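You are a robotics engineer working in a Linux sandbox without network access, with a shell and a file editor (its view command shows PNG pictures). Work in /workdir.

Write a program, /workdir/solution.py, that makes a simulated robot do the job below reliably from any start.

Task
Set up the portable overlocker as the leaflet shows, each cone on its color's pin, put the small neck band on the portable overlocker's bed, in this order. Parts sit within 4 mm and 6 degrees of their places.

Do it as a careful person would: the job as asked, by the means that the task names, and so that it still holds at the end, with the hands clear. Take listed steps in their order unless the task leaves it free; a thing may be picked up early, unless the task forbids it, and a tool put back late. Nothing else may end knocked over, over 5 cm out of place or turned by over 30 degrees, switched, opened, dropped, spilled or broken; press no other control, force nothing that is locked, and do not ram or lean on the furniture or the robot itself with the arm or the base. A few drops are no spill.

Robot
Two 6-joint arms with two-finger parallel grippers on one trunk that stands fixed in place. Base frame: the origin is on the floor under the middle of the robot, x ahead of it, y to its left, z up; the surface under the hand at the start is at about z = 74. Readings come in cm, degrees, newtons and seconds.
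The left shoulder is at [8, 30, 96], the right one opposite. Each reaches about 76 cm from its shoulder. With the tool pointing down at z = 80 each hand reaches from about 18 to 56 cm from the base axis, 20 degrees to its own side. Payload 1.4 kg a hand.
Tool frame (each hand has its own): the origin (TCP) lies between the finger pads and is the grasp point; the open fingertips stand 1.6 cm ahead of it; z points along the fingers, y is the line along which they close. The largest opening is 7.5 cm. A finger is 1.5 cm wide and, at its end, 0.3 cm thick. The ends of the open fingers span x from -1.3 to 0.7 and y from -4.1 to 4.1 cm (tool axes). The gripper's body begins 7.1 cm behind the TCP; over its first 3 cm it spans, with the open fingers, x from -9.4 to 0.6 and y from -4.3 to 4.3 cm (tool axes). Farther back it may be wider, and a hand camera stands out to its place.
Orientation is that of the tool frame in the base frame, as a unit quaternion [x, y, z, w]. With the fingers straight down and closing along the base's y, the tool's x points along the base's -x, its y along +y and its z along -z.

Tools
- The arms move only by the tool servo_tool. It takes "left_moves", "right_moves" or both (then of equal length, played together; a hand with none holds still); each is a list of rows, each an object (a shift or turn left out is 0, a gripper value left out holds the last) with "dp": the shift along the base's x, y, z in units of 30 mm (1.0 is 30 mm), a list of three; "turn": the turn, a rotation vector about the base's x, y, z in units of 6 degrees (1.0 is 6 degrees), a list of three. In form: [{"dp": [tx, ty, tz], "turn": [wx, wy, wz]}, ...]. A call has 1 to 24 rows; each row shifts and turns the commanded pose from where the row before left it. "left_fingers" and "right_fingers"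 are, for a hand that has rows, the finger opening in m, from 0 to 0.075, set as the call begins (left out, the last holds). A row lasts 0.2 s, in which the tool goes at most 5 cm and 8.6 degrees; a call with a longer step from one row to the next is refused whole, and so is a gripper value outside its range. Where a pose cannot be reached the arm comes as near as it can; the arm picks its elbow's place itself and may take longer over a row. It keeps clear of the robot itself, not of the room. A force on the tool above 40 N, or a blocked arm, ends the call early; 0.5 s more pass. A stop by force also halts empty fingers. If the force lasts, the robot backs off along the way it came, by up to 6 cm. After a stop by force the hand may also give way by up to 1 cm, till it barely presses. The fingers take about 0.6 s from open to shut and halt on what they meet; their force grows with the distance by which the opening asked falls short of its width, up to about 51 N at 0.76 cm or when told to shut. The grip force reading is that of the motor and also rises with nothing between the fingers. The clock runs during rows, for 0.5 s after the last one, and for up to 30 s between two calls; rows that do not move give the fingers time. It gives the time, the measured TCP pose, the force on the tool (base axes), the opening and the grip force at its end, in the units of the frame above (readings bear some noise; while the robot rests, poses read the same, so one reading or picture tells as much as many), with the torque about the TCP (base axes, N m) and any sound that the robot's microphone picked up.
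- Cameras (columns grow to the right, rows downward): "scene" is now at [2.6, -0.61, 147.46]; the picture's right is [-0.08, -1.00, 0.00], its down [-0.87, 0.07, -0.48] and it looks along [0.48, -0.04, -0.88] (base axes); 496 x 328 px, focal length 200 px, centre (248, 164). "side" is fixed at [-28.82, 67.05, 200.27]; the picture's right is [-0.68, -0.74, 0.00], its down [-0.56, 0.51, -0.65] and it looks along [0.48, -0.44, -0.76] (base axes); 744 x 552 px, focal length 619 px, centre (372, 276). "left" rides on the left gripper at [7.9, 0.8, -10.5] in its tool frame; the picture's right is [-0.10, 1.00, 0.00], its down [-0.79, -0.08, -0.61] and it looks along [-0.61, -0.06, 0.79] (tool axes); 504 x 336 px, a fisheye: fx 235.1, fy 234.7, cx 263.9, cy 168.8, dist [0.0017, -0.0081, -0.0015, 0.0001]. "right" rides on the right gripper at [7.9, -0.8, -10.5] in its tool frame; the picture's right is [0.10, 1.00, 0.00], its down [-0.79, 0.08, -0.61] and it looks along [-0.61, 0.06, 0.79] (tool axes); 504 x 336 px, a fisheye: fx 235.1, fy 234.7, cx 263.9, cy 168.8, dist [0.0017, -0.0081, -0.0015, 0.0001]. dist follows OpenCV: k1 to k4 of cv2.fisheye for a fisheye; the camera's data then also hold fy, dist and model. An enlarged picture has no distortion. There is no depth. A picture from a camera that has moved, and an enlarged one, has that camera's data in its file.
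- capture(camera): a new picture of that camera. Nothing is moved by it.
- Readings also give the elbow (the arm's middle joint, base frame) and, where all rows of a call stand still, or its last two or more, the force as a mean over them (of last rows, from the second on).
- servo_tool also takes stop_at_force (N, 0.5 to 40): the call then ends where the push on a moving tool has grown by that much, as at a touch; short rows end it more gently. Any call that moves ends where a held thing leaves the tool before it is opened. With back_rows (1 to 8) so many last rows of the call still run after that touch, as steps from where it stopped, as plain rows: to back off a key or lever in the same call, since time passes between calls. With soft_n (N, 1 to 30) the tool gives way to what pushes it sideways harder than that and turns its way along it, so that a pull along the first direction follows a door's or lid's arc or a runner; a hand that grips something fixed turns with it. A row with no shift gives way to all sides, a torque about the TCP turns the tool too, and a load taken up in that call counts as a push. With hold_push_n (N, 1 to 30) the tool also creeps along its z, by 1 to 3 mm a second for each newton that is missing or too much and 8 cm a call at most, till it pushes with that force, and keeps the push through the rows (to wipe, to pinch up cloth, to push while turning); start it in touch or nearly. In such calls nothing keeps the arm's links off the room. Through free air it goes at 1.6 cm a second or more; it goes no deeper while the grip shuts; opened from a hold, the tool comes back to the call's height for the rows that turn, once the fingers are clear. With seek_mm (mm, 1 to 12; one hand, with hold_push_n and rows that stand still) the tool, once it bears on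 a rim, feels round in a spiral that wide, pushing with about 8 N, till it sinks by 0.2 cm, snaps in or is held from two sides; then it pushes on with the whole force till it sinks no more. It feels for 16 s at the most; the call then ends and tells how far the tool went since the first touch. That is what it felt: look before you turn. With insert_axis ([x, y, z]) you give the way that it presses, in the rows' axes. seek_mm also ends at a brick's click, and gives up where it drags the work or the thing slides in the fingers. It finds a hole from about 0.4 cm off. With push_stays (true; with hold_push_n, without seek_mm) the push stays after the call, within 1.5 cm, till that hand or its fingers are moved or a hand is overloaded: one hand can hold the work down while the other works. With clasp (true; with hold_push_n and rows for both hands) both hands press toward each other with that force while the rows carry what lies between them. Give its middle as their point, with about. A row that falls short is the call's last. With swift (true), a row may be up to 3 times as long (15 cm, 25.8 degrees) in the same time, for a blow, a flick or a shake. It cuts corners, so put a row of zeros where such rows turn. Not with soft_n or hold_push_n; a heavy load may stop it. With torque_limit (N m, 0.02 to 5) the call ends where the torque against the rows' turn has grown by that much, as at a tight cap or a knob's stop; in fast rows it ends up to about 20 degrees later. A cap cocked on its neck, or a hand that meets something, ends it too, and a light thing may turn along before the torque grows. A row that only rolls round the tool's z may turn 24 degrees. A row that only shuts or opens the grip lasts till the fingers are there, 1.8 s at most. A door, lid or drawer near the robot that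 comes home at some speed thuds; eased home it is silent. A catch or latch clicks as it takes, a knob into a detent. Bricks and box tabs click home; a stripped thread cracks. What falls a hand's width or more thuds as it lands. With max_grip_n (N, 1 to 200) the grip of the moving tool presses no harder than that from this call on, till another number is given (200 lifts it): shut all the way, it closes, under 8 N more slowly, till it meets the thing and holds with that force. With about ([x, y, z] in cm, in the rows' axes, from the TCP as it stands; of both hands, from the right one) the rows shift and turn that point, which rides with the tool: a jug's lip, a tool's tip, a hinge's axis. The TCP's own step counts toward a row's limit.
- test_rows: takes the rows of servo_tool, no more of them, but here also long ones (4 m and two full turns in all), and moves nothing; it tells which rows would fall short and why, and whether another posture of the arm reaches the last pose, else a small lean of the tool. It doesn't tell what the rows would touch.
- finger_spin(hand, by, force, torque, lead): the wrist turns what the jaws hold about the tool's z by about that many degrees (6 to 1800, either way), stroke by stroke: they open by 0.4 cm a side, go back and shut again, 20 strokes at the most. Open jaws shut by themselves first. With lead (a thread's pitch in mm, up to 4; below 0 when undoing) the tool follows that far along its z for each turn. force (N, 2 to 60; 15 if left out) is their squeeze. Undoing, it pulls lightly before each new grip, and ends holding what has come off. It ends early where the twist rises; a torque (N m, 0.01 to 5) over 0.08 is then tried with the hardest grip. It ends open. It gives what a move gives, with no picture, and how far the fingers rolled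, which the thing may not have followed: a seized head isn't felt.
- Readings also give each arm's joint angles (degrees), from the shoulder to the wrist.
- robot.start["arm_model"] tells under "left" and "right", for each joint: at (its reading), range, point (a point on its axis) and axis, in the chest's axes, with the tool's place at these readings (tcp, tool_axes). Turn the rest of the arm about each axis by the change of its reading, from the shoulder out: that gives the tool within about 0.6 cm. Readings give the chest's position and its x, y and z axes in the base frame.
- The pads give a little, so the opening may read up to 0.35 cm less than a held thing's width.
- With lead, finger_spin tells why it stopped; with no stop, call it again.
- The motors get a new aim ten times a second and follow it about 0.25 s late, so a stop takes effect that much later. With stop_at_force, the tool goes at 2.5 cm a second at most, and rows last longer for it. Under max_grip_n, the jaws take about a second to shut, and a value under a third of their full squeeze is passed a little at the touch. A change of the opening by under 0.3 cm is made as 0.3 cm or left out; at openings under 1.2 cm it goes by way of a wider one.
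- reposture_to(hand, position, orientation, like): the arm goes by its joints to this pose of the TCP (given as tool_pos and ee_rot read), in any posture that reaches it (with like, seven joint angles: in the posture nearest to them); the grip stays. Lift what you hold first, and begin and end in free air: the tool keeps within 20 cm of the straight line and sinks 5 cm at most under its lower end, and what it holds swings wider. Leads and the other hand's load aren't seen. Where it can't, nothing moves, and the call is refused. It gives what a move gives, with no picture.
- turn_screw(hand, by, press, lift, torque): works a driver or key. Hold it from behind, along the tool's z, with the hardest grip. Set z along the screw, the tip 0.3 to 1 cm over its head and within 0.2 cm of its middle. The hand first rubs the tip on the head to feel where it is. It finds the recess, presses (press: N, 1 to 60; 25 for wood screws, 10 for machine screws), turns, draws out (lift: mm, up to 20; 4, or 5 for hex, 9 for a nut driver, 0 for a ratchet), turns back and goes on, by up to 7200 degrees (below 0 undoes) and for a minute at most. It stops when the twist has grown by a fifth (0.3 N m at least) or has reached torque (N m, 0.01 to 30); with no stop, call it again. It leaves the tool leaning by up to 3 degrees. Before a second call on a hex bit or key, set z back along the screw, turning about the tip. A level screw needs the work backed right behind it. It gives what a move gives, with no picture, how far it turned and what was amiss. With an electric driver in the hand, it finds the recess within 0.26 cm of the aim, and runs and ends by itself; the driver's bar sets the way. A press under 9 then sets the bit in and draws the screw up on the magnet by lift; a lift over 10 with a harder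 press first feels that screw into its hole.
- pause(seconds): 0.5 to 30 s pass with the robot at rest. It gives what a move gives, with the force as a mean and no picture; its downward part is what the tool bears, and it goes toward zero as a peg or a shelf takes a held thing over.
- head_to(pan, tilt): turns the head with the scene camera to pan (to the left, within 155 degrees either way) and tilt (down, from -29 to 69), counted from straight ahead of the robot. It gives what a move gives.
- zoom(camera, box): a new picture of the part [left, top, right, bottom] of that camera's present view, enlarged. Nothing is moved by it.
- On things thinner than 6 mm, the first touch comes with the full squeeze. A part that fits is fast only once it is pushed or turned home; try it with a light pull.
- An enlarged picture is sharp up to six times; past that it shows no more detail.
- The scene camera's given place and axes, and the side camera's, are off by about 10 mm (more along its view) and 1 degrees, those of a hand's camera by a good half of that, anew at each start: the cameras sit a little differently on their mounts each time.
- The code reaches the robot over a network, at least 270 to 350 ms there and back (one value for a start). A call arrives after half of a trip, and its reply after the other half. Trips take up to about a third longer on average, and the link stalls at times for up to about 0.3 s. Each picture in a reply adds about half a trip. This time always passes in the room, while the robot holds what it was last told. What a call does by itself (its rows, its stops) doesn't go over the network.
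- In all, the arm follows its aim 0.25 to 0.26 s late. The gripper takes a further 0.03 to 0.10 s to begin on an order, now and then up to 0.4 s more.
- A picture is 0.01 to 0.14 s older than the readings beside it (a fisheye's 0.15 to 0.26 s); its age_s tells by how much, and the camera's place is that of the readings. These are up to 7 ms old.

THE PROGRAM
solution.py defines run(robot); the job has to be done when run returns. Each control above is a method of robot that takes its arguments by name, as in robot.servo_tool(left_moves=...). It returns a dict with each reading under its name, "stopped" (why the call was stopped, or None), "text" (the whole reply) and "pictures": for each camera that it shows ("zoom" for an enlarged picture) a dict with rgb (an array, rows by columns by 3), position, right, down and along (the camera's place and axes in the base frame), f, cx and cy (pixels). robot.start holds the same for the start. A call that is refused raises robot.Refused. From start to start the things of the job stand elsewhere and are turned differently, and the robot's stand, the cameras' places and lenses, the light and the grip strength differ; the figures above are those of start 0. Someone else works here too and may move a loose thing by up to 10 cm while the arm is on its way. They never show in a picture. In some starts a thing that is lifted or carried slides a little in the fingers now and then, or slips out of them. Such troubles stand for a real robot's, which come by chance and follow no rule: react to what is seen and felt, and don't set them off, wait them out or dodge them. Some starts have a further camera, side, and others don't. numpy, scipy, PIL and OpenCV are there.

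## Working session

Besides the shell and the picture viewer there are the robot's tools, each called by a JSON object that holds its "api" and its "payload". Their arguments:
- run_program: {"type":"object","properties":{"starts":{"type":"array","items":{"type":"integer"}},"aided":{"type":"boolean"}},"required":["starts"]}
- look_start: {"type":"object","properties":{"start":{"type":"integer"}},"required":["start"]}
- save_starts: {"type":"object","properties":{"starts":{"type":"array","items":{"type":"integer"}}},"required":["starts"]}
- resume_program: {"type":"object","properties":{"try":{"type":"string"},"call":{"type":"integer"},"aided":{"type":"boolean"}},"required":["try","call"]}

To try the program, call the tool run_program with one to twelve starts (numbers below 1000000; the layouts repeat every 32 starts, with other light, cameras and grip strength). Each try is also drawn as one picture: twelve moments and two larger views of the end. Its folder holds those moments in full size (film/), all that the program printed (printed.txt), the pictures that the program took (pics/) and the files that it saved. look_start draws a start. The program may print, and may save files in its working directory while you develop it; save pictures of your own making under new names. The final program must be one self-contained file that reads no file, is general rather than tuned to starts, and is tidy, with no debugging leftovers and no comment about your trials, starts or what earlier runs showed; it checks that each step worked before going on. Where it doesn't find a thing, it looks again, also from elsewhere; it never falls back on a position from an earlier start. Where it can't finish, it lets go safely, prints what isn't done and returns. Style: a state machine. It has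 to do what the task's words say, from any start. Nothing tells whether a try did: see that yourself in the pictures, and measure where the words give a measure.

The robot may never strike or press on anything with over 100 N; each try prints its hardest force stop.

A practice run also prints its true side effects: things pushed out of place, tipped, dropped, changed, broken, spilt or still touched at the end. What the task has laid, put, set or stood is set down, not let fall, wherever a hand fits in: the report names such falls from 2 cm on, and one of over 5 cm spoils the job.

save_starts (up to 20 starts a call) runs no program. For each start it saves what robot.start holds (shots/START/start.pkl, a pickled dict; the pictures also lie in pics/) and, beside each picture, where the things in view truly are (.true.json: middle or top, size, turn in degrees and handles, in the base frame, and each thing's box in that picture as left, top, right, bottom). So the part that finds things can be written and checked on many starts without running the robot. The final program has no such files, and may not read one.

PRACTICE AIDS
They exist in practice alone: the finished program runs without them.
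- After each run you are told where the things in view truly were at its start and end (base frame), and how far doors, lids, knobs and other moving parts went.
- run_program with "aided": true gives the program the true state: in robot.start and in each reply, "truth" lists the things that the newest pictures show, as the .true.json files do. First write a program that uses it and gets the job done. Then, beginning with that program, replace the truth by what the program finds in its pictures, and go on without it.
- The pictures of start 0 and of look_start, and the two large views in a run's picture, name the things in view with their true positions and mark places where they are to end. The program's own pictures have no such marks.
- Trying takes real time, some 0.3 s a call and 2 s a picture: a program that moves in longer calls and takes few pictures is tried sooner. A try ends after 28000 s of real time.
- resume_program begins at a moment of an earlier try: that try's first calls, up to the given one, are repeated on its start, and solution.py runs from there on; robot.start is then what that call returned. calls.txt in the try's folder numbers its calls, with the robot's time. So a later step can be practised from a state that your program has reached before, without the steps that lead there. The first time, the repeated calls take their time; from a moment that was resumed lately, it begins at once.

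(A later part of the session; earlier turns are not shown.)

{"api": "run_program", "payload": {"starts": [198,199,200,201,202,203]}}

```text
start 198: the program ran to its end; ended at 1041 s after 589 calls; force stops 0; side effects: none; picture: runs/076_start198/film.png
truly, at the start (base frame, cm): cone holder middle [27.5, 32.8, 76.5], turned 90.0 degrees; thread cone middle [51.5, 24.0, 80.4], turned 90.0 degrees; cone holder middle [27.5, 24.2, 76.5], turned 90.0 degrees; thread cone middle [42.5, 33.0, 80.4], turned 90.0 degrees; cone holder middle [37.8, 41.7, 75.7], turned 179.0 degrees; thread cone middle [59.1, 34.1, 79.6], turned 162.0 degrees; cone holder middle [34.5, 24.2, 76.5], turned 90.0 degrees; thread cone middle [42.5, 24.0, 80.4], turned 90.0 degrees; thread tree middle [51.0, -39.7, 89.0], turned 0.0 degrees; bed extension middle [52.3, -23.5, 78.4], turned 92.0 degrees; trim catcher middle [51.0, -33.0, 76.8], turned 0.0 degrees; small neck band middle [31.5, -29.3, 74.2], its own corners [[28.0, -37.2, 74.1], [34.6, -37.3, 74.1], [34.9, -37.2, 74.2], [28.3, -37.2, 74.3]], 55% lying open; portable overlocker's bed top [31.7, -3.3, 83.5], turned 0.0 degrees; cone board middle [40.0, 28.5, 75.1], turned -90.0 degrees; fittings board middle [51.0, -32.0, 76.0], turned -90.0 degrees; grey cardigan middle [54.5, 50.9, 76.8], its own corners (two of the hem, then the upper outer ends) [[55.3, 58.3, 74.3], [61.5, 43.0, 74.3], [54.4, 45.4, 74.5], [48.8, 51.1, 74.2]], the middle of its top edge [60.3, 53.6, 74.2], 16% lying open
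truly, at the end (base frame, cm): cone holder middle [30.6, 13.7, 79.2], turned 60.0 degrees; thread cone middle [30.6, 13.6, 83.5], turned 72.0 degrees; cone holder middle [37.6, 13.7, 79.2], turned 81.0 degrees; thread cone middle [37.6, 13.5, 83.5], turned 50.0 degrees; cone holder middle [55.0, 13.7, 79.2], turned 140.0 degrees; thread cone middle [48.1, 13.6, 83.5], turned 132.0 degrees; cone holder middle [48.0, 13.7, 79.2], turned 82.0 degrees; thread cone middle [55.1, 13.6, 83.5], turned 82.0 degrees; thread tree middle [42.7, 13.7, 91.7], turned 0.0 degrees; bed extension middle [29.7, -3.4, 79.8], turned -180.0 degrees; trim catcher middle [52.4, -16.2, 77.2], turned 0.0 degrees; small neck band middle [30.2, -4.0, 84.0], its own corners [[27.3, -12.0, 83.6], [33.9, -11.5, 83.6], [33.7, -11.7, 83.7], [27.1, -12.0, 83.8]], 55% lying open; portable overlocker's bed top [31.7, -3.3, 83.5], turned 0.0 degrees
all done

start 199: the program ran to its end; ended at 962 s after 553 calls; force stops 0; side effects: none; picture: runs/076_start199/film.png
truly, at the start (base frame, cm): cone holder middle [27.5, 32.8, 76.5], turned 90.0 degrees; thread cone middle [56.1, 24.9, 80.4], turned -135.0 degrees; cone holder middle [27.5, 24.2, 76.5], turned 90.0 degrees; thread cone middle [44.6, 36.2, 80.4], turned -88.0 degrees; cone holder middle [37.0, 36.9, 76.4], turned 164.0 degrees; thread cone middle [51.5, 33.0, 80.4], turned 90.0 degrees; cone holder middle [34.5, 24.2, 76.5], turned 90.0 degrees; thread cone middle [44.0, 26.0, 80.4], turned -17.0 degrees; thread tree middle [52.8, -40.3, 89.0], turned 3.0 degrees; bed extension middle [59.5, -25.9, 78.4], turned 90.0 degrees; trim catcher middle [52.3, -33.5, 76.8], turned 3.0 degrees; small neck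 band middle [31.5, -29.3, 74.2], its own corners [[28.0, -37.2, 74.1], [34.6, -37.3, 74.1], [34.9, -37.2, 74.2], [28.3, -37.2, 74.3]], 55% lying open; portable overlocker's bed top [31.7, -3.3, 83.5], turned 0.0 degrees; cone board middle [40.0, 28.5, 75.1], turned -90.0 degrees; fittings board middle [52.3, -32.5, 76.0], turned -87.0 degrees; grey cardigan middle [54.5, 50.9, 76.8], its own corners (two of the hem, then the upper outer ends) [[55.3, 58.3, 74.3], [61.5, 43.0, 74.3], [54.4, 45.4, 74.5], [48.8, 51.1, 74.2]], the middle of its top edge [60.3, 53.6, 74.2], 16% lying open
truly, at the end (base frame, cm): cone holder middle [30.6, 13.7, 79.2], turned 55.0 degrees; thread cone middle [30.7, 13.6, 83.5], turned -164.0 degrees; cone holder middle [37.6, 13.7, 79.2], turned 89.0 degrees; thread cone middle [37.6, 13.6, 83.5], turned -123.0 degrees; cone holder middle [55.0, 13.7, 79.2], turned 80.0 degrees; thread cone middle [48.0, 13.6, 83.5], turned 65.0 degrees; cone holder middle [48.0, 13.7, 79.2], turned 141.0 degrees; thread cone middle [55.2, 13.6, 83.5], turned -25.0 degrees; thread tree middle [42.7, 13.7, 91.7], turned 0.0 degrees; bed extension middle [29.5, -3.3, 79.8], turned -180.0 degrees; trim catcher middle [52.4, -16.2, 77.2], turned 180.0 degrees; small neck band middle [31.4, -4.0, 84.1], its own corners [[27.6, -11.6, 83.6], [34.2, -11.8, 83.6], [33.2, -12.1, 83.8], [26.6, -11.1, 83.7]], 54% lying open; portable overlocker's bed top [31.7, -3.3, 83.5], turned 0.0 degrees
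all done

start 200: the program ran to its end; ended at 987 s after 557 calls; force stops 0; side effects: none; picture: runs/076_start200/film.png
truly, at the start (base frame, cm): cone holder middle [32.5, 37.8, 76.5], turned 90.0 degrees; thread cone middle [55.4, 29.7, 80.4], turned -79.0 degrees; cone holder middle [32.5, 29.2, 76.5], turned 90.0 degrees; thread cone middle [47.5, 38.0, 80.4], turned 90.0 degrees; cone holder middle [39.5, 37.8, 76.5], turned 90.0 degrees; thread cone middle [56.5, 38.0, 80.4], turned 90.0 degrees; cone holder middle [39.5, 29.2, 76.5], turned 90.0 degrees; thread cone middle [47.5, 29.0, 80.4], turned 90.0 degrees; thread tree middle [56.0, -34.7, 89.0], turned 0.0 degrees; bed extension middle [56.0, -19.8, 78.4], turned -90.0 degrees; trim catcher middle [56.0, -28.0, 76.8], turned 0.0 degrees; small neck band middle [36.5, -24.3, 74.2], its own corners [[33.0, -32.2, 74.1], [39.6, -32.3, 74.1], [39.9, -32.2, 74.2], [33.3, -32.2, 74.3]], 55% lying open; portable overlocker's bed top [36.7, 1.7, 83.5], turned 0.0 degrees; fittings board middle [56.0, -27.0, 76.0], turned -90.0 degrees; orange shorts middle [57.5, -49.5, 78.2], its own corners (two of the hem, then the upper outer ends) [[52.7, -46.7, 74.1], [56.1, -55.1, 74.1], [61.3, -51.9, 74.4], [61.2, -47.0, 74.1]], the middle of its top edge [64.9, -47.5, 74.2], 19% lying open; cone board middle [45.0, 33.5, 75.1], turned -90.0 degrees
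truly, at the end (base frame, cm): cone holder middle [42.6, 18.7, 79.2], turned 52.0 degrees; thread cone middle [35.6, 18.5, 83.5], turned -94.0 degrees; cone holder middle [35.6, 18.7, 79.2], turned 87.0 degrees; thread cone middle [42.6, 18.6, 83.5], turned 59.0 degrees; cone holder middle [59.9, 18.7, 79.2], turned 69.0 degrees; thread cone middle [53.1, 18.7, 83.5], turned 58.0 degrees; cone holder middle [52.9, 18.6, 79.2], turned 81.0 degrees; thread cone middle [60.0, 18.6, 83.5], turned 80.0 degrees; thread tree middle [47.8, 18.6, 91.7], turned 0.0 degrees; bed extension middle [34.5, 1.8, 79.8], turned 0.0 degrees; trim catcher middle [57.4, -11.1, 77.2], turned 1.0 degrees; small neck band middle [36.8, 0.8, 84.1], its own corners [[33.0, -6.8, 83.6], [39.6, -7.0, 83.6], [40.2, -6.8, 83.7], [33.6, -7.0, 83.8]], 53% lying open; portable overlocker's bed top [36.7, 1.7, 83.5], turned 0.0 degrees
all done

start 201: the program ran to its end; ended at 1191 s after 766 calls; force stops 0; side effects: none; picture: runs/076_start201/film.png
truly, at the start (base frame, cm): cone holder middle [22.5, 37.8, 76.5], turned 90.0 degrees; thread cone middle [57.1, 36.5, 79.6], turned -113.0 degrees; cone holder middle [22.5, 29.2, 76.5], turned 90.0 degrees; thread cone middle [37.5, 38.0, 80.4], turned 90.0 degrees; cone holder middle [27.2, 46.3, 75.7], turned 73.0 degrees; thread cone middle [46.5, 38.0, 80.4], turned 90.0 degrees; cone holder middle [29.5, 29.2, 76.5], turned 90.0 degrees; thread cone middle [37.5, 29.0, 80.4], turned 90.0 degrees; thread tree middle [48.6, -37.2, 89.0], turned 2.0 degrees; bed extension middle [48.0, -22.3, 78.4], turned -88.0 degrees; trim catcher middle [48.3, -30.5, 76.8], turned 2.0 degrees; small neck band middle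 [26.5, -24.3, 74.2], its own corners [[23.0, -32.2, 74.1], [29.6, -32.3, 74.1], [29.9, -32.2, 74.2], [23.3, -32.2, 74.3]], 55% lying open; portable overlocker's bed top [26.7, 1.7, 83.5], turned 0.0 degrees; cone board middle [35.0, 33.5, 75.1], turned -90.0 degrees; fittings board middle [48.3, -29.5, 76.0], turned -88.0 degrees; orange shorts middle [47.5, -49.5, 78.2], its own corners (two of the hem, then the upper outer ends) [[42.7, -46.7, 74.1], [46.1, -55.1, 74.1], [51.3, -51.9, 74.4], [51.2, -47.0, 74.1]], the middle of its top edge [54.9, -47.5, 74.2], 19% lying open
truly, at the end (base frame, cm): cone holder middle [25.6, 18.7, 79.2], turned 61.0 degrees; thread cone middle [25.6, 18.7, 83.5], turned -152.0 degrees; cone holder middle [32.6, 18.7, 79.2], turned 121.0 degrees; thread cone middle [32.6, 18.6, 83.5], turned 55.0 degrees; cone holder middle [43.0, 18.7, 79.2], turned 34.0 degrees; thread cone middle [43.0, 18.6, 83.5], turned 55.0 degrees; cone holder middle [50.0, 18.7, 79.2], turned 10.0 degrees; thread cone middle [50.1, 18.7, 83.5], turned 86.0 degrees; thread tree middle [37.3, 18.6, 91.7], turned 0.0 degrees; bed extension middle [24.5, 1.6, 79.8], turned 0.0 degrees; trim catcher middle [47.4, -11.2, 77.2], turned 0.0 degrees; small neck band middle [27.8, 1.0, 83.9], its own corners [[24.3, -6.6, 83.6], [30.9, -6.9, 83.6], [30.5, -6.9, 83.7], [23.8, -6.7, 83.8]], 54% lying open; portable overlocker's bed top [26.7, 1.7, 83.5], turned 0.0 degrees
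setback: the trim catcher is not where it was
all done

start 202: the program ran to its end; ended at 1073 s after 655 calls; force stops 0; side effects: none; picture: runs/076_start202/film.png
truly, at the start (base frame, cm): cone holder middle [32.5, 27.8, 76.5], turned 90.0 degrees; thread cone middle [66.7, 22.1, 79.6], turned 160.0 degrees; cone holder middle [32.5, 19.2, 76.5], turned 90.0 degrees; thread cone middle [47.5, 28.0, 80.4], turned 90.0 degrees; cone holder middle [35.0, 36.8, 75.7], turned 87.0 degrees; thread cone middle [55.0, 18.3, 80.4], turned -24.0 degrees; cone holder middle [39.5, 19.2, 76.5], turned 90.0 degrees; thread cone middle [46.9, 20.1, 80.4], turned 179.0 degrees; thread tree middle [55.5, -46.8, 89.0], turned 1.0 degrees; bed extension middle [55.2, -31.8, 78.4], turned -89.0 degrees; trim catcher middle [55.4, -40.0, 76.8], turned 1.0 degrees; small neck band middle [36.5, -34.3, 74.2], its own corners [[33.0, -42.2, 74.1], [39.6, -42.3, 74.1], [39.9, -42.2, 74.2], [33.3, -42.2, 74.3]], 55% lying open; portable overlocker's bed top [36.7, -8.3, 83.5], turned 0.0 degrees; cone board middle [45.0, 23.5, 75.1], turned -90.0 degrees; grey cardigan middle [59.5, 45.9, 76.8], its own corners (two of the hem, then the upper outer ends) [[60.3, 53.3, 74.3], [66.5, 38.0, 74.3], [59.4, 40.4, 74.5], [53.8, 46.1, 74.2]], the middle of its top edge [65.3, 48.6, 74.2], 16% lying open; orange shorts middle [57.5, -59.5, 78.2], its own corners (two of the hem, then the upper outer ends) [[52.7, -56.7, 74.1], [56.1, -65.1, 74.1], [61.3, -61.9, 74.4], [61.2, -57.0, 74.1]], the middle of its top edge [64.9, -57.5, 74.2], 19% lying open
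truly, at the end (base frame, cm): cone holder middle [42.4, 8.7, 79.2], turned 80.0 degrees; thread cone middle [35.7, 8.6, 83.5], turned 125.0 degrees; cone holder middle [35.5, 8.7, 79.2], turned 89.0 degrees; thread cone middle [42.3, 8.8, 83.5], turned 59.0 degrees; cone holder middle [53.0, 8.7, 79.2], turned 54.0 degrees; thread cone middle [53.1, 8.6, 83.5], turned -44.0 degrees; cone holder middle [60.0, 8.7, 79.2], turned 99.0 degrees; thread cone middle [60.0, 8.8, 83.5], turned 178.0 degrees; thread tree middle [47.7, 8.7, 91.7], turned 0.0 degrees; bed extension middle [34.5, -8.3, 79.8], turned 0.0 degrees; trim catcher middle [57.4, -21.2, 77.2], turned 0.0 degrees; small neck band middle [37.3, -8.4, 84.4], its own corners [[40.9, -1.1, 83.6], [34.3, -0.6, 83.6], [33.9, -1.0, 84.0], [40.1, -0.7, 83.7]], 49% lying open; portable overlocker's bed top [36.7, -8.3, 83.5], turned 0.0 degrees
setback: the trim catcher is not where it was
all done

start 203: the program ran to its end; ended at 1111 s after 676 calls; force stops 0; side effects: none; picture: runs/076_start203/film.png
truly, at the start (base frame, cm): cone holder middle [32.5, 27.8, 76.5], turned 90.0 degrees; thread cone middle [55.9, 21.0, 80.4], turned 121.0 degrees; cone holder middle [32.5, 19.2, 76.5], turned 90.0 degrees; thread cone middle [48.0, 31.0, 80.4], turned 113.0 degrees; cone holder middle [38.4, 36.8, 75.7], turned 49.0 degrees; thread cone middle [66.1, 28.1, 79.6], turned 22.0 degrees; cone holder middle [39.5, 19.2, 76.5], turned 90.0 degrees; thread cone middle [47.5, 19.0, 80.4], turned 90.0 degrees; thread tree middle [59.0, -45.7, 89.0], turned 12.0 degrees; bed extension middle [57.1, -30.6, 78.4], turned 95.0 degrees; trim catcher middle [57.6, -39.1, 76.8],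 turned 12.0 degrees; small neck band middle [36.5, -34.3, 74.2], its own corners [[33.0, -42.2, 74.1], [39.6, -42.3, 74.1], [39.9, -42.2, 74.2], [33.3, -42.2, 74.3]], 55% lying open; portable overlocker's bed top [36.7, -8.3, 83.5], turned 0.0 degrees; cone board middle [45.0, 23.5, 75.1], turned -90.0 degrees; fittings board middle [57.4, -38.1, 76.0], turned -78.0 degrees; grey cardigan middle [59.5, 45.9, 76.8], its own corners (two of the hem, then the upper outer ends) [[60.3, 53.3, 74.3], [66.5, 38.0, 74.3], [59.4, 40.4, 74.5], [53.8, 46.1, 74.2]], the middle of its top edge [65.3, 48.6, 74.2], 16% lying open
truly, at the end (base frame, cm): cone holder middle [42.6, 8.7, 79.2], turned 81.0 degrees; thread cone middle [35.6, 8.7, 83.5], turned 100.0 degrees; cone holder middle [35.6, 8.7, 79.2], turned 89.0 degrees; thread cone middle [42.8, 8.6, 83.5], turned 85.0 degrees; cone holder middle [53.0, 8.7, 79.2], turned 18.0 degrees; thread cone middle [53.1, 8.6, 83.5], turned -30.0 degrees; cone holder middle [60.0, 8.7, 79.2], turned 96.0 degrees; thread cone middle [60.1, 8.6, 83.5], turned 85.0 degrees; thread tree middle [47.7, 8.8, 91.7], turned 0.0 degrees; bed extension middle [34.6, -8.4, 79.8], turned -180.0 degrees; trim catcher middle [57.4, -21.2, 77.2], turned 0.0 degrees; small neck band middle [37.1, -8.1, 84.1], its own corners [[39.6, -0.2, 83.6], [33.0, -1.0, 83.6], [33.7, -0.7, 83.7], [40.2, -0.1, 83.6]], 53% lying open; portable overlocker's bed top [36.7, -8.3, 83.5], turned 0.0 degrees
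all done
```

View /workdir/runs/076_start201/film.png

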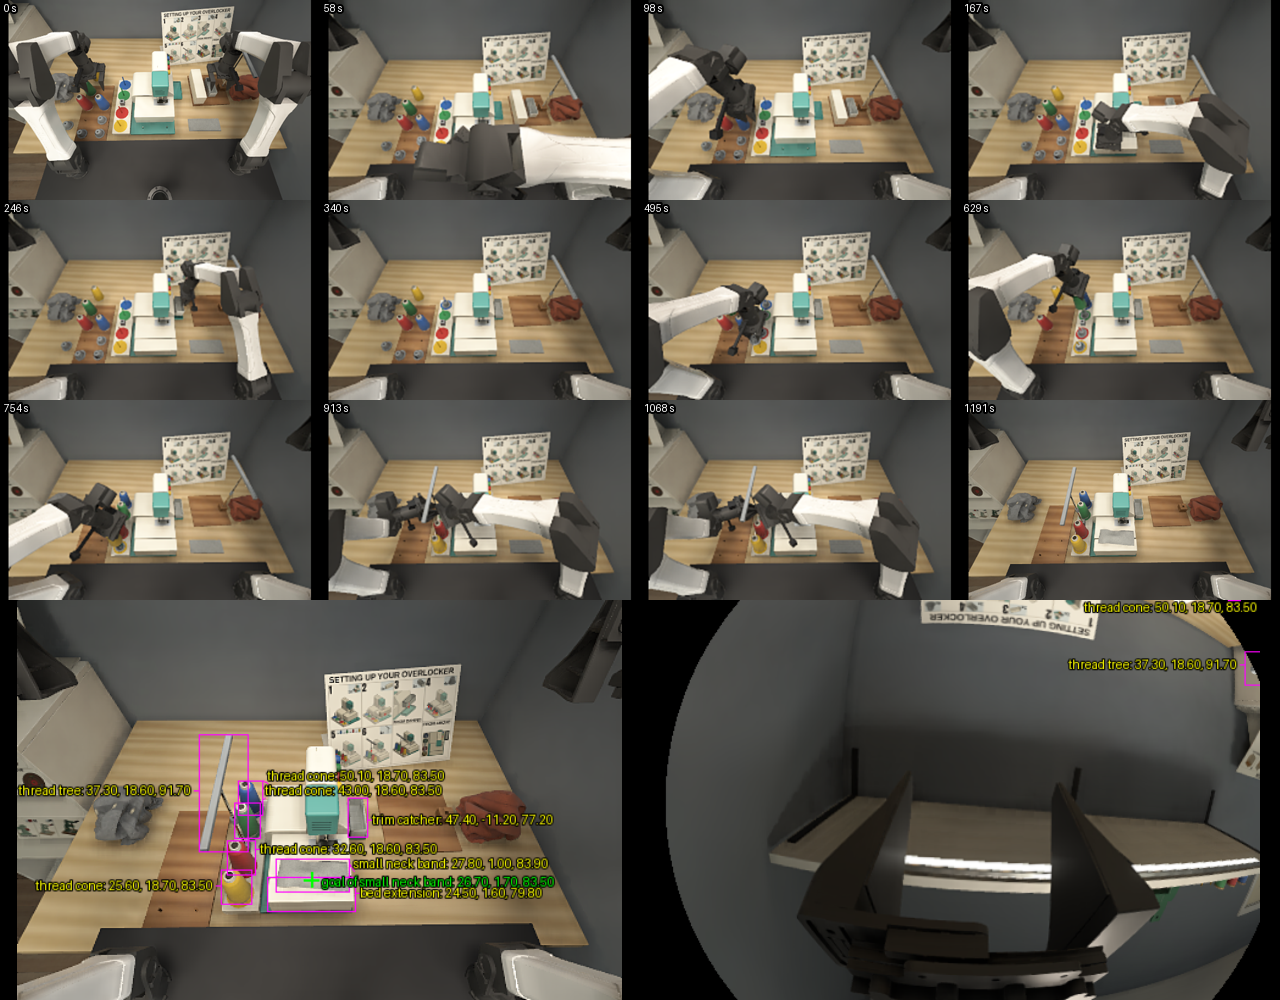

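```bash
cd /workdir; ls runs/076_start201 | head -20; ls runs/076_start201/film; tail -130 runs/076_start201/calls.txt | cut -c1-200; cat src/k_skills.py
```

```text
calls.txt
film
film.png
pics
printed.txt
solution.py
00_0s.png
01_58s.png
02_98s.png
03_167s.png
04_246s.png
05_340s.png
06_495s.png
07_629s.png
08_754s.png
09_913s.png
10_1068s.png
11_1191s.png
637 1009.9 s zoom
638 1010.5 s zoom
639 1012.7 s servo_tool
640 1015.6 s pause
641 1015.9 s capture
642 1016.4 s zoom
643 1017.0 s zoom
644 1019.1 s servo_tool
645 1021.1 s servo_tool
646 1021.5 s capture
647 1022.0 s zoom
648 1022.5 s zoom
649 1025.5 s servo_tool
650 1025.8 s capture
651 1026.3 s zoom
652 1026.9 s zoom
653 1029.2 s servo_tool
654 1032.0 s pause
655 1032.3 s capture
656 1032.9 s zoom
657 1033.4 s zoom
658 1035.9 s servo_tool
659 1037.9 s servo_tool
660 1038.2 s capture
661 1038.8 s zoom
662 1039.3 s zoom
663 1042.4 s servo_tool
664 1042.7 s capture
665 1043.3 s zoom
666 1043.8 s zoom
667 1046.8 s servo_tool
668 1047.1 s capture
669 1047.7 s zoom
670 1048.2 s zoom
671 1050.8 s servo_tool
672 1051.1 s capture
673 1051.7 s zoom
674 1052.2 s zoom
675 1054.2 s servo_tool
676 1055.8 s servo_tool
677 1058.7 s pause
678 1059.0 s capture
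679 1059.5 s zoom
680 1060.1 s zoom
681 1062.0 s servo_tool
682 1064.0 s servo_tool
683 1064.4 s capture
684 1064.9 s zoom
685 1065.5 s zoom
686 1068.2 s servo_tool
687 1068.5 s capture
688 1069.1 s zoom
689 1069.7 s zoom
690 1072.4 s servo_tool
691 1075.2 s pause
692 1075.6 s capture
693 1076.1 s zoom
694 1076.7 s zoom
695 1078.6 s servo_tool
696 1080.7 s servo_tool
697 1081.0 s capture
698 1081.5 s zoom
699 1082.1 s zoom
700 1084.5 s servo_tool
701 1084.8 s capture
702 1085.3 s zoom
703 1085.9 s zoom
704 1087.8 s servo_tool
705 1088.1 s capture
706 1088.7 s zoom
707 1089.2 s zoom
708 1091.6 s servo_tool
709 1094.4 s pause
710 1094.7 s capture
711 1095.3 s zoom
712 1095.8 s zoom
713 1098.6 s servo_tool
714 1098.9 s capture
715 1100.4 s pause
716 1100.7 s capture
717 1101.2 s zoom
718 1106.9 s servo_tool
719 1112.9 s servo_tool
720 1113.2 s capture
721 1113.7 s zoom
722 1114.2 s zoom
723 1114.6 s zoom
724 1115.1 s zoom
725 1115.6 s zoom
726 1116.0 s zoom
727 1119.3 s servo_tool
728 1123.9 s servo_tool
729 1124.3 s capture
730 1125.7 s pause
731 1126.0 s capture
732 1129.2 s servo_tool
733 1130.3 s servo_tool
734 1130.6 s capture
735 1132.1 s pause
736 1132.4 s capture
737 1134.4 s servo_tool
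738 1139.2 s servo_tool
739 1142.9 s servo_tool
740 1146.7 s servo_tool
741 1149.1 s servo_tool
742 1149.4 s capture
743 1150.9 s pause
744 1151.3 s capture
745 1155.4 s servo_tool
746 1159.1 s servo_tool
747 1159.4 s capture
748 1160.8 s pause
749 1161.2 s capture
750 1162.5 s servo_tool
751 1163.7 s servo_tool
752 1164.8 s servo_tool
753 1166.0 s servo_tool
754 1171.6 s servo_tool
755 1176.7 s servo_tool
756 1178.5 s servo_tool
757 1180.5 s servo_tool
758 1186.3 s servo_tool
759 1186.7 s zoom
760 1187.3 s capture
761 1187.8 s zoom
762 1188.3 s zoom
763 1188.8 s zoom
764 1189.2 s zoom
765 1189.7 s zoom
766 1190.2 s zoom


# --------------------------------------------------------------------------- the skills

RETRY_SHIFTS = 0.14 * np.array([0 * X, 0 * X, -X, Y, X, -Y, -2.2 * X, 2.2 * X])
Witness = Enum('Witness', 'HEAD HAND')  # who looks on from a second side: the scene camera or the other hand's


class Hands(Bench):
    """What the arms can do with the parts."""

    def find_close(self, part, arm, doubt, search):
        if self.refit(part, [self.hand_look(arm)], doubt, search) < (0.26 if part.kind.soft else 0.42):
            if not part.arm:
                self.doubt_place(part)
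            raise Setback('the %s is not where it was' % part.name)

    def approach(self, part, arm, grasp, site):
        """Brings the open hand before the part and finds the part from there; tells if it lies as planned."""
        arm.fingers(grasp.opening, max_grip_n=200)
        self.go(arm, site.tool.shifted(site.way))
        before, tilt = part.pose, 7 if part.kind.round else 1.5
        self.find_close(part, arm, spread(0.3, 2) if part.seen_close else spread((0.6, 0.6, 0.4), (tilt, tilt, 3)), True)
        as_planned = norm(part.middle - before(part.kind.middle)) < 1.2 and norm(before.twist_to(part.pose)[3:]) < 7
        as_planned, part.seen_close = as_planned or part.seen_close, True
        return as_planned

    def close_in(self, part, arm, hold, way, tight=False):
        """Brings the open hand by sight to its hold, a pose in the part's frame."""
        arm.exit = arm.tool
        if not arm.settle((part.pose @ hold).shifted(0.38 * way)):
            raise Setback('the hand did not get to the %s' % part.name)
        self.find_close(part, arm, spread(0.2, 1.5), False)
        tool = part.pose @ hold
        if part.kind.soft:
            tool = tool.shifted(0.6 * Z)
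        elif tight:
            tool = self.straddle(arm, tool)
        if not arm.settle(tool):
            raise Setback('the hand met something at the %s' % part.name)

    @staticmethod
    def straddle(arm, tool):
        """Gets the fingers round a part that only just fits: one goes down first and pushes it under the gap."""
        tip = Pose((0, MAX_OPENING / 2, FINGER_TIP))
        for aside, height, roll in ((0.6, 2.4, 11), (0.6, 0.5, 11), (-0.3, 0.5, 11), (-0.6, 0.5, 0)):
            station = tool @ tip @ Pose(aside * Y, spin(roll * X)) @ tip.inv()
            if arm.glide(station.shifted(height * Z), 0.6, stop_at_force=GUARD)['stopped']:
                raise Setback('the %s hand met something' % arm.name)
        return tool @ Pose(-0.6 * Y)

    def grip(self, part, arm, grasp, hold):
        """Shuts the fingers on the part, which is then this arm's load; cloth is gathered along the table."""
        if part.kind.soft:
            arm.creep(2.5, 3)
            arm.send([STILL] * 5, 0, hold_push_n=3, insert_axis=[0, 0, -1], max_grip_n=part.kind.squeeze)
            part.pose = (arm.tool @ hold.inv()).shifted(0.5 * Z)
        else:
            arm.fingers(0, max_grip_n=part.kind.squeeze)
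        if not grasp.holds(arm.opening):
            arm.fingers(grasp.opening)
            raise Setback('the grasp missed the %s' % part.name)
        centring = (hold.inv()(part.kind.middle) - arm.tool.local(part.middle))[1] * Y
        part.arm, part.grasp, part.grip, part.handled = arm, grasp, (arm.tool.inv() @ part.pose).shifted(centring), True
        part.ride()

    def release(self, part):
        part.arm.fingers(part.grasp.opening)
        part.arm = part.grasp = part.grip = None
        part.examined = False

    def lift(self, part, height):
        arm = part.arm
        stopped = arm.glide(arm.tool.shifted(height * Z), 0.8)['stopped']
        part.ride()
        if stopped:
            self.release(part)
            raise Setback('the %s did not come up' % part.name)
        arm.exit = None

    def let_go(self, part, arm, way):
        """Opens the hand, if it still holds the part, and draws it back."""
        if part.arm:
            self.release(part)
        arm.exit = arm.tool.shifted(way)
        self.withdraw(arm)

    def withdraw(self, arm):
        """Takes the hand out of close quarters, if it is in any."""
        target, arm.exit = arm.exit, None
        stopped = target and arm.glide(target, 1.2)['stopped']
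        if self.load(arm):
            self.load(arm).ride()
        if stopped:
            raise Setback('the %s hand met something as it drew back' % arm.name)

    def see_held(self, part, search=False, from_head=False):
        """Finds with the hand's own camera, and the scene camera if asked, how the part lies in it; cloth is only felt."""
        arm = part.arm
        if arm.opening < SHUT or part.kind.soft and not part.grasp.holds(arm.opening):
            raise Setback('the %s has slipped out' % part.name)
        pictures = [self.hand_look(arm)]
        if part.kind.soft:
            return
        if from_head:
            pictures.append(self.head_look(part.middle))
        doubt, before = turned(spread((0.25, 0.08, 0.25), (1.5, 3, 1.5)), arm.tool.R), part.pose
        quality = self.refit(part, pictures, doubt, search, widen=True)
        unmoved = part.kind.round and norm(part.pose.p - before.p) < 0.3
        if quality < (0.28 if unmoved else 0.38):
            raise Setback('the %s is not in the hand as it was' % part.name)

    def watcher(self, part, point, all_eyes):
        """A way to find the held part's foot near the point from two sides, with the other hand's camera and the head's.

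        The holding hand's own camera joins in if asked, or where the other views do not cross.
        """
        arm, postures, places = self.rig.other(part.arm), [], []
        for _ in range(2):
            joints = self.viewpoint(arm, point + np.outer([0.3, 1.2, 2.2], Z), (14, 34), other_sides(point, places), part)
            if joints is not None:
                p, R = arm.true_poses(Posture(arm.side, joints))
                postures.append(joints)
                places.append(Pose(p[0], R[0])(arm.mount.p))
        if not postures:
            return partial(self.see_held, part, from_head=all_eyes)
        bearings = np.radians([heading(place - point) for place in (*places, self.rig.view.pose.p)])
        all_eyes = all_eyes or np.sin(bearings[:, None] - bearings).max() < 0.45

        def watch():
            pictures = [self.hand_look(part.arm)] if all_eyes else []
            for joints in sorted(postures, key=lambda posture: travel(posture, arm.joints)):
                if travel(joints, arm.joints) > 1.5:
                    self.travel_to(arm, joints)
                picture = self.hand_look(arm)
                pictures += [picture, arm.close_up(picture, point + 1.5 * Z, 60)]
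            pictures += [self.head_look(point + 8 * Z), self.head_look(part.mark)]
            if self.refit(part, pictures, spread((0.45, 0.45, 0.2), 2.5)) < 0.3:
                raise Setback('the %s is not in the hand as it was' % part.name)

        return watch

    @staticmethod
    def tool_for(part, goal, near):
        """The tool pose, close to near in its turn, that puts the held part at the goal."""
        now = near.R @ part.grip.R
        if part.kind.round:
            R = spin_onto(now[:, 2], goal.R[:, 2]) @ now
        else:
            R = max(goal.R @ part.kind.symmetries, key=lambda option: np.trace(option.T @ now))
        return Pose(goal.p, R) @ part.grip.inv()

    def line_up(self, part, goal):
        """Takes the held part to the goal in short steps; as long as the joints keep sliding, they steer it finely."""
        arm, height = part.arm, part.pose.p[2] - goal.p[2]
        for left in np.linspace(height, 0, int(np.clip(height / 0.28, 1, 4)) + 1)[1:]:
            miss = (part.pose.p - goal.p) * (X + Y)
            target = goal.shifted(left * Z + unit(miss) * min(0.4 * norm(miss), 0.08))
            tool = self.tool_for(part, target, arm.tool)
            if norm(arm.tool.twist_to(tool)[3:]) > 15:
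                raise Setback('the %s has turned in the hand' % part.name)
            stopped = arm.glide(tool, stop_at_force=GUARD)['stopped']
            part.ride()
            if stopped or norm(part.pose.p - target.p) > 1.5:
                raise Setback('the %s did not get over its place' % part.name)

    def lower(self, part, goal, push, least):
        """Lowers the held part till it rests or is at the least height over the goal; tells its height."""
        arm = part.arm
        arm.exit = arm.exit or arm.tool
        arm.creep(part.pose.p[2] - goal.p[2] - least, push)
        part.ride()
        return part.pose.p[2] - goal.p[2]

    def put_down(self, part, goal):
        """Lowers the held part onto a level top."""
        self.line_up(part, goal.shifted(2 * Z))
        if self.lower(part, goal, 3, -2.5) > 1.7:
            raise Setback('the %s meets something on its way down' % part.name)

    def insert(self, part, step, goal):
        """Lines the held part up over its guide and lowers it to its seat; where it meets the rim, it tries again."""
        arm, mouth = part.arm, goal.shifted(step.mouth * Z)
        look = partial(self.see_held, part, from_head=step.witness is Witness.HEAD)
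        sight_line = upright(0 * Z, heading(part.pose.p - arm.tool(arm.mount.p)))
        for attempt, shift in enumerate(sight_line(RETRY_SHIFTS)):
            if step.witness is Witness.HAND and attempt in (0, 1, 4):
                look = self.watcher(part, mouth.p, attempt > 0)
            if attempt or step.witness:
                look()
            for _ in range(3):
                self.line_up(part, mouth.shifted(shift + 1.2 * Z))
                look()
                if norm((part.pose.p - mouth.p - shift)[:2]) < 0.4 and (goal.inv() @ part.pose).tilt < 2.5:
                    break
            if step.corner is None or goal.tilt > 10 or not self.corner_in(part, mouth.shifted(shift), step.corner, look):
                self.line_up(part, mouth.shifted(shift + 0.3 * Z))
            height = self.lower(part, goal, 3, step.mouth - 2)
            for push in (6, 11):
                if step.drop + 0.3 < height < step.mouth - 0.9:
                    height = self.lower(part, goal, push, -0.6)
            if height < max(step.drop + 0.42, min(step.mouth - 1.5, 1.8)):
                return
            self.lift(part, step.drop + step.rise - height)
        raise Setback('the %s does not go in' % part.name)

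    def corner_in(self, part, mouth, corner, look):
        """Dips a corner of the held part into its tray, draws it against the walls and levels the part, if there is room."""
        arm, side = part.arm, np.sign(corner)
        tipped = Pose(corner, spin(np.cross(Z, side * [5, 11, 0]))) @ Pose(-corner)
        over, inside = Pose(Z - 0.3 * side) @ tipped, Pose(0.4 * side - 0.8 * Z)
        stations = [mouth @ pose for pose in (over, over.shifted(-1.8 * Z), inside @ tipped, inside)]
        tools = [self.tool_for(part, station, arm.tool) for station in stations]
        joints, room = arm.joints_to(np.array([tool.p for tool in tools]), np.array([tool.R for tool in tools]))
        if room.min() < 1 or arm.clearance(joints, arm.opening, self.obstacles(arm, part)).min() < 0:
            return False
        arm.exit = arm.tool
        for station in stations:
            if arm.glide(self.tool_for(part, station, arm.tool), 0.3, stop_at_force=GUARD)['stopped']:
                raise Setback('the %s is caught on its way in' % part.name)
            part.ride()
            if station is stations[0]:
                look()
        return True

    def drop_in(self, part, goal):
        """Opens the hand over the seat; a part that stays up on its guide is gripped again before it can topple."""
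        arm, grasp = part.arm, part.grasp
        self.release(part)
        part.pose = Pose((part.pose.p + goal.p) / 2, part.pose.R)
        quality = self.refit(part, [self.hand_look(arm), self.head_look(part.middle)], spread((0.3, 0.3, 0.7), (3, 3, 1)))
        if quality > 0.5 and part.pose.p[2] > goal.p[2] + 0.8:
            self.grip(part, arm, grasp, part.pose.inv() @ arm.tool)
            raise Setback('the %s has not dropped into its seat' % part.name)

    def tip_in(self, part, goal):
        """Lets a part that leans on its end down along the opening finger, and draws it against that end of its seat."""
        arm = part.arm
        self.release(part)
        part.pose = goal
        arm.glide(arm.tool.shifted(1.5 * unit((arm.tool.p - goal.p) * (X + Y))), 0.3)

    def see_lean(self, part, foot, witness):
        """How far a part leans within the play that its foot has, as its lower end and its bar's ends show; 0 if unclear."""
        pictures = [self.hand_look(witness)] + [self.head_look(part.pose(part.kind.mark + end * X)) for end in (-10, 10)]
        part.pose = Pose(foot, part.pose.R)
        quality = self.refit(part, pictures, spread(0.08, 2), pivot=foot)
        return part.pose.tilt if quality > 0.55 and part.pose.tilt < 4.5 else 0

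    @staticmethod
    def right_up(part, foot):
        """Swings the held part about its foot till it should be plumb."""
        righting = spin(1.1 * spin_of(spin_onto(part.pose.R[:, 2], Z)))
        part.arm.glide(Pose(foot, righting) @ Pose(-foot) @ part.arm.tool, 0.15, stop_at_force=GUARD / 2)
        part.ride()

    def stand_plumb(self, part, foot):
        """Lets go of a tall part with play in its seat so that it stays plumb; one that sinks aside is gripped again."""
        arm, witness, grasp, hold = part.arm, self.rig.other(part.arm), part.grasp, None
        for _ in range(10):
            if hold:
                arm.glide(part.pose @ hold, 0.3, stop_at_force=GUARD / 2)
                self.grip(part, arm, grasp, hold)
            for _ in range(4):
                if self.see_lean(part, foot, witness) < 0.35:
                    break
                self.right_up(part, foot)
            hold = part.grip.inv()
            self.release(part)
            self.rig.call('pause', seconds=2.0)
            if self.see_lean(part, foot, witness) < 0.7:
                return

    def bare_share(self, part):
        """How much of the held part's grey peg the scene camera shows where its stand would cover it."""
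        picture = self.head_look(part.pose.p)
        across = unit(np.cross(part.pose.p - picture.pose.p, Z))
        points = part.pose.p + np.outer(np.linspace(0.8, 2.2, 8), Z) + np.linspace(-1.2, 1.2, 9)[:, None, None] * across
        tint = Picture.sample(picture.image, picture.project(points)) / self.rig.view.white
        return (np.ptp(tint, axis=2) < 0.3 * tint.max(2)).mean(1).max()

    def draw_out(self, part, way):
        """Rights a part in its stand and rocks it up out of that; a stand that clings to it is put down again."""
        arm, rocking = part.arm, np.diff(2.7 * np.sin(np.arange(MAX_ROWS + 1) * np.pi / 3))
        self.right_up(part, part.pose.p)
        start = part.pose
        if start.p[2] < TABLE_TOP + 2:
            self.block = Body(part.kind.stand, start)
        for _ in range(3):
            rows = [row_of(np.r_[0.085 * Z, turn * start.R[:, 1]]) for turn in rocking]
            arm.send(rows, about=(part.pose.p - arm.tool.p).tolist())
            part.ride()
            self.lift(part, start.p[2] + part.kind.lift - part.pose.p[2])
            if self.bare_share(part) > 0.35:
                return
            if self.lower(part, start, 3, -0.5) > 2.5:
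                self.lift(part, 2.5)
                return
        self.let_go(part, arm, way)
        raise Setback('the %s sticks in its stand' % part.name)

    def check_seat(self, part, arm, goal):
        """Whether the part is seen to sit at the goal; in doubt it is looked at again from elsewhere."""
        picture, seen = self.hand_look(arm), False
        for width in (1, 2, 4):
            if picture:
                doubt = width ** 2 * spread((0.25, 0.25, 0.4), 2)
                seen = self.refit(part, [picture, self.head_look(part.mark)], doubt) > 0.52
            if seen and part.sits_at(goal):
                return True
            picture = width < 4 and self.look_at(part.pose(part.kind.skin[:12]), (20, 36), without=part)
        if not seen:
            for arm in self.rig.arms:
                self.park(arm)
            part.lose()
        return False

    def check_cloth(self, part, arm):
        """Whether the cloth lies on the bed, where it makes a patch of its size that is darker than the white top."""
        self.park(arm)
        x, y = np.meshgrid(np.arange(-15.5, -4.4, 0.25), np.arange(-26, -7.9, 0.25))
        points = self.machine.pose(np.dstack([x, y, 0 * x + BED_TOP + 0.2]))
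        picture = self.head_look(points.mean((0, 1)))
        shade = Picture.sample(picture.value, picture.project(points))
        area = (shade < 0.86 * np.percentile(shade, 90)).sum() * 0.25 ** 2
        if area < 0.68 * np.prod(np.ptp(part.kind.skin, axis=0)[:2]):
            part.lose()
        return part.pose is not None
```

```bash
cd /workdir; cat dev/x_treelog.py; sed -n 1,200p dev/dbg.py; grep -n "def tree_kind" -A22 src/f_parts.py; grep -n -i "tree\|socket" src/d_models.py
```

```text
_send=Arm.send
def send(self,rows,opening=None,**o):
    r=_send(self,rows,opening,**o)
    if all(a.calibrated for a in self.rig.arms):
        t=self.rig.robot.capture(camera='scene').get('truth') or []
        say('move',self.name,len(rows),opening,list(o),self.tool.p,r.get(self.name+'_force'),'TREE',[(x['centre'],x['tilt']) for x in t if x['name']=='thread tree'])
    return r
Arm.send=send
import pickle,time,traceback,os
np.set_printoptions(suppress=True,precision=2,linewidth=200)
T0=time.time(); DBG={'n':0,'truth':None,'calls':0}; LOGF=open('log.txt','w')
def say(*a): print(f'[{DBG["calls"]}|{DBG.get("clock",0):.0f}|{time.time()-T0:.0f}]',*a,flush=True,file=LOGF)
_call=Rig.call
def call(self,control,**kw):
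    try: r=_call(self,control,**kw)
    except Exception as e: say('REFUSED',control,e); raise
    DBG['calls']+=1; DBG['clock']=r.get('clock',DBG.get('clock',0))
    if r.get('truth') and r.get('pictures'): DBG['truth']=r['truth']
    if r.get('stopped'): say('STOPPED',str(r['stopped'])[:110])
    if 'sound' in r.get('text','').lower(): say('SOUND',[l for l in r['text'].split('\n') if 'sound' in l.lower()])
    DBG['last']=r
    return r
Rig.call=call
def overlay(pic,bodies,tag,others=(),scale=2):
    im=cv2.resize((255*(pic.rgb[...,::-1]/255.)**.75).astype(np.uint8),None,fx=scale,fy=scale,interpolation=cv2.INTER_CUBIC)
    for b in bodies:
        e=Edges(pic,b,[o for o in bodies if o is not b]+list(others),b.pose.p)
        for u,w in zip(e.pixels,e.crease):
            cv2.circle(im,tuple(np.round(((u+.5)*scale-.5)*8).astype(int)),6,(255,255,0) if w else (255,0,255),-1,cv2.LINE_AA,3)
    cv2.imwrite(f'o{DBG["calls"]:04d}_{tag}.jpg',im,[1,85])
def true_machine():
    for t in DBG['truth'] or []:
        if 'top' in t: DBG['M']=upright(t['top'],t['yaw'])@Pose((11,17,-9.5))
    return DBG.get('M')
def versus(bench,part):
    M=true_machine()
    if M is None: return ''
    mine=bench.machine.pose.local(part.middle); C=[t for t in DBG['truth'] if t['name'].split()[-1]==part.name.split()[-1] and 'centre' in t]
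    if not C: return 'untold'
    t=min(C,key=lambda t:norm(M.local(t['centre'])-mine))
    return f"err {mine-M.local(t['centre'])} true tilt {t.get('tilt')} yaw {t.get('yaw')}"
_refit=Bench.refit
def refit(self,part,pictures,cov,search=True,widen=False,pivot=None):
    b=part.pose; q=_refit(self,part,pictures,cov,search,widen,pivot); d=b.twist_to(part.pose)
    say(f'refit {part.name} q{q:.2f} at',self.machine.pose.local(part.pose.p),f't{part.pose.tilt:.1f} y{part.pose.yaw:.1f} d{norm(d[:3]):.2f}/{norm(d[3:]):.1f}',versus(self,part))
    for i,p in enumerate(pictures): overlay(p,[part.body,self.machine],part.name.split()[-1]+str(i),self.things(part))
    return q
Bench.refit=refit
_learn=Arm.learn
def learn(self,pic,lm,others):
    b=self.tool; f=_learn(self,pic,lm,others); d=b.twist_to(self.tool)
    if f<.5 or norm(d[:3])>.3 or norm(d[3:])>.6 or not self.calibrated: say(f'learn {self.name} q{f:.2f} n{DBG["fit"].agreed:.0f}',d if f else '')
    if not self.calibrated: overlay(pic,[lm],'cal',others,1)
    return f
Arm.learn=learn
_fm=Arm.find_mount
def fm(self,pic):
    q,m=_fm(self,pic); say(f'mount {self.name} q{q:.2f}',self.given_mount.twist_to(m),pic.white); return q,m
Arm.find_mount=fm
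_survey=Bench.survey
def survey(self,*a):
    p=_survey(self,*a); overlay(p,[self.machine]+[q.body for q in self.parts if q.pose],'survey',scale=1)
    lost=[q.name for q in self.parts if not q.pose]; say('survey M',self.machine.pose.p,f'{self.machine.pose.yaw:.1f}','lost',lost,'heaps',len(self.heaps))
    return p
Bench.survey=survey
_ex=Bench.examine
def examine(self,part):
    b=part.pose; _ex(self,part); say('examined',b(part.kind.middle),f't{b.tilt:.0f} ->',part.middle,f't{part.pose.tilt:.0f} z',part.pose.R[:,2],versus(self,part))
Bench.examine=examine
_sh=shows_holes
def shows_holes(p,pose):
    r=_sh(p,pose); say('holes',r,f'facing {unit(p.pose.p-pose.p)@pose.R[:,2]:.2f}'); overlay(p,[Body(extension_shapes(),pose)],'under'); return r
_lower=Hands.lower
def lower(self,part,goal,force,least):
    b=goal.local(part.pose.p); h=_lower(self,part,goal,force,least); say(f'lower F{force} from {b} h {h:.2f}',goal.local(part.pose.p)[:2],np.round(DBG['last'].get(part.arm.name+'_force',0))); return h
Hands.lower=lower
_bs=Hands.bare_share
def bare_share(self,part):
    r=_bs(self,part); say('BARE',round(float(r),2),[(t['centre'],t['tilt']) for t in DBG['truth'] or [] if 'fittings' in t['name']]); return r
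Hands.bare_share=bare_share
_grip=Hands.grip
def grip(self,part,arm,grasp,hold):
    try: _grip(self,part,arm,grasp,hold)
    finally: say('grip',arm.opening,'of',grasp.width)
Hands.grip=grip
_follow=Arm.follow
def follow(self,path,speed):
    ok=_follow(self,path,speed)
    if not ok: say('MISS joints',self.joints,'path',np.round(path).astype(int).tolist(),txt(DBG['last']))
    return ok
Arm.follow=follow
_bring=Bench.bring
def bring(self,part,tool):
    t=time.process_time(); _bring(self,part,tool); d=part.arm.tool.p-tool.p; t=time.process_time()-t
    if norm(d[:2])>.8 or t>3: say('bring aside',d,f'{t:.0f}s')
Bench.bring=bring
def traced(name):
    f=getattr(Job,name)
    def g(self):
        if name not in('plan','survey'): say('==',name.upper(),self.step.name)
        try: r=f(self)
        except Setback as e: say('!! SETBACK',e); raise
        except Exception as e: say('!! SETBACK EXC',traceback.format_exc()); raise
        if name=='plan' and r not in(State.SEARCH,State.EXAMINE):
            l=self.leg; d=lambda s:s and f'{s.cost:.1f}(t{angle_between(s.tool.R[:,2],-Z):.0f} h{heading(s.tool.R[:,2]):.0f})'
            say(f'== PLAN {self.step.name} {l.cost:.1f} {l.arm.name} w{l.grasp.width}',self.part.pose.p,d(l.pick),d(l.place),'final' if l.final else f'via {l.target.p} {l.target.yaw:.0f}/{l.target.tilt:.0f}','air' if l.taker else '','yield' if self.hands.heaps_yield else '')
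        return r
    setattr(Job,name,g)
for _s in State:
    if _s is not State.END: traced(_s.name.lower())
def txt(r): return (r['text'].split('clock')[0]+'|'+r['text'].split('head pan')[1][20:]).replace('\n',' ')[:600]
FITS=[]; _fit=fit_pose
def fit_pose(body,pictures,covariance,others=(),pivot=None,search=True,thorough=False):
    pics=[(int(p.rgb.sum()),p.pose,p.white,list(p.blockers)) for p in pictures]
    f=DBG['fit']=_fit(body,pictures,covariance,others,pivot,search,thorough)
    if pictures[0].rgb.shape[1]<600 and len(FITS)<400: FITS.append(dict(call=DBG['calls'],pics=pics,body=body,cov=covariance,others=list(others),pivot=pivot,search=search,fit=f,truth=DBG['truth']))
    return f
def dump():
    import sys,types
    m=types.ModuleType(__name__); m.__dict__.update(globals()); sys.modules[__name__]=m
    pickle.dump(FITS,open('fits.pkl','wb'))
_run=run
def run(robot):
    try: _run(robot)
    finally: dump(); print(f'real {time.time()-T0:.0f}s, cpu {time.process_time():.0f}s, {DBG["calls"]} calls, {__import__("resource").getrusage(0).ru_maxrss>>10} MB')
SETBACKS_A_STEP=int(7)
import io,base64
def snapshot(job):
    import sys,types
    m=types.ModuleType(__name__); m.__dict__.update(globals()); sys.modules[__name__]=m
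    kinds=[s.kind for s in job.steps]
    class P(pickle.Pickler):
        def persistent_id(s,o):
            if o is job.robot: return 'robot'
            if isinstance(o,Kind): return kinds.index(o)
    with open(f'snap{DBG["calls"]}.pkl','wb') as f: P(f).dump(job.__dict__)
def restore(job,data):
    kinds=[s.kind for s in job.steps]; robot=job.robot
    class U(pickle.Unpickler):
        def persistent_load(s,k): return robot if k=='robot' else kinds[k]
        def find_class(s,m,n): return globals()[n] if n in globals() and not m.startswith(('numpy','scipy','builtins','copyreg')) else super().find_class(m,n)
    job.__dict__.update(U(io.BytesIO(data)).load())
_plan=Job.plan
def plan(self):
    snapshot(self); return _plan(self)
Job.plan=plan
RESUME=None
_init=Job.__init__
def init(self,robot):
    if RESUME is None: return _init(self,robot)
    class Fake: start=RESUME_START
    _init(self,Fake); self.robot=robot; restore(self,base64.b64decode(RESUME[1])); DBG['calls']=RESUME[0]
    Job.start=lambda self:State.PLAN
Job.__init__=init
131:def tree_kind():
132-    play = [Box((-14, 14), (-2.5, 2.5), (27.2, 30)), Box((-13.5, 13.5), (-1.2, 1.2), (26.4, 27.4))]
133-    grasps = [Grasp((x, 0, 27.9), aimed(0, tilt), 1.4, lean_cost(tilt, 30) + abs(x) / 3, 1.1, (-0.3, 0, 0.8), 4.0)
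134-              for x in (0, -2.6) for tilt in range(-40, 81, 10)]
135-    grasps += [Grasp(height * Z, aimed(yaw, tilt), width, lean_cost(tilt, 70) + cost, 1.0, (-0.4, 0, depth), shy=True)
136-               for height, width, depth, cost in ((15.0, 1.45, 0.3, 0), (11.0, 0.9, 0.7, 0.5))
137-               for yaw in range(0, 180, 10) for tilt in (55, 62, 69, 76, 83, 90)]
138-    grasps += [Grasp(15.0 * Z, aimed(yaw, tilt), 1.45, lean_cost(tilt, 80) + 1.5, 0.8, (-0.2, 0, FINGER_TIP - 0.15), shy=True)
139-               for yaw in range(60, 121, 10) for tilt in (62, 69, 76, 83, 90)]  # shallow, for a tree that has fallen
140-    return Kind(tree_shapes(), 2, grasps, 5.5, 45, 5, falls=(90 * X,), stand=block_shapes(), play=play)
141-
142-
143-def band_kind():
144-    grasps = [Grasp(0.5 * Z, aimed(0, tilt), 0.6, lean_cost(tilt, 0), 3.4, (0.6 if tilt >= 0 else -0.45, 0, FINGER_TIP))
145-              for tilt in range(-30, 41, 10)]
146-    return Kind(band_shapes(), 2, grasps, 6.0, 45, soft=True)
5:# The overlocker's frame lies on the table under the tree's socket, with x along the row of pins.
7:PLATE_TOP, PIN_TOP, SOCKET_TOP, BASE_TOP, BED_TOP = 3.5, 11.0, 6.7, 2.2, 9.5
30:        Box((-1.09, 1.09), (-1.09, 1.09), (PLATE_TOP, SOCKET_TOP), 0, 'grey', crease=0.5, step=0.2, foot=1),
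31:        Patch(0, 0, SOCKET_TOP, 0.05, 'dark', core=(0.5, 0.5))]
65:def tree_shapes():
76:    """The block that the tree stands in at first, in the tree's frame."""
```

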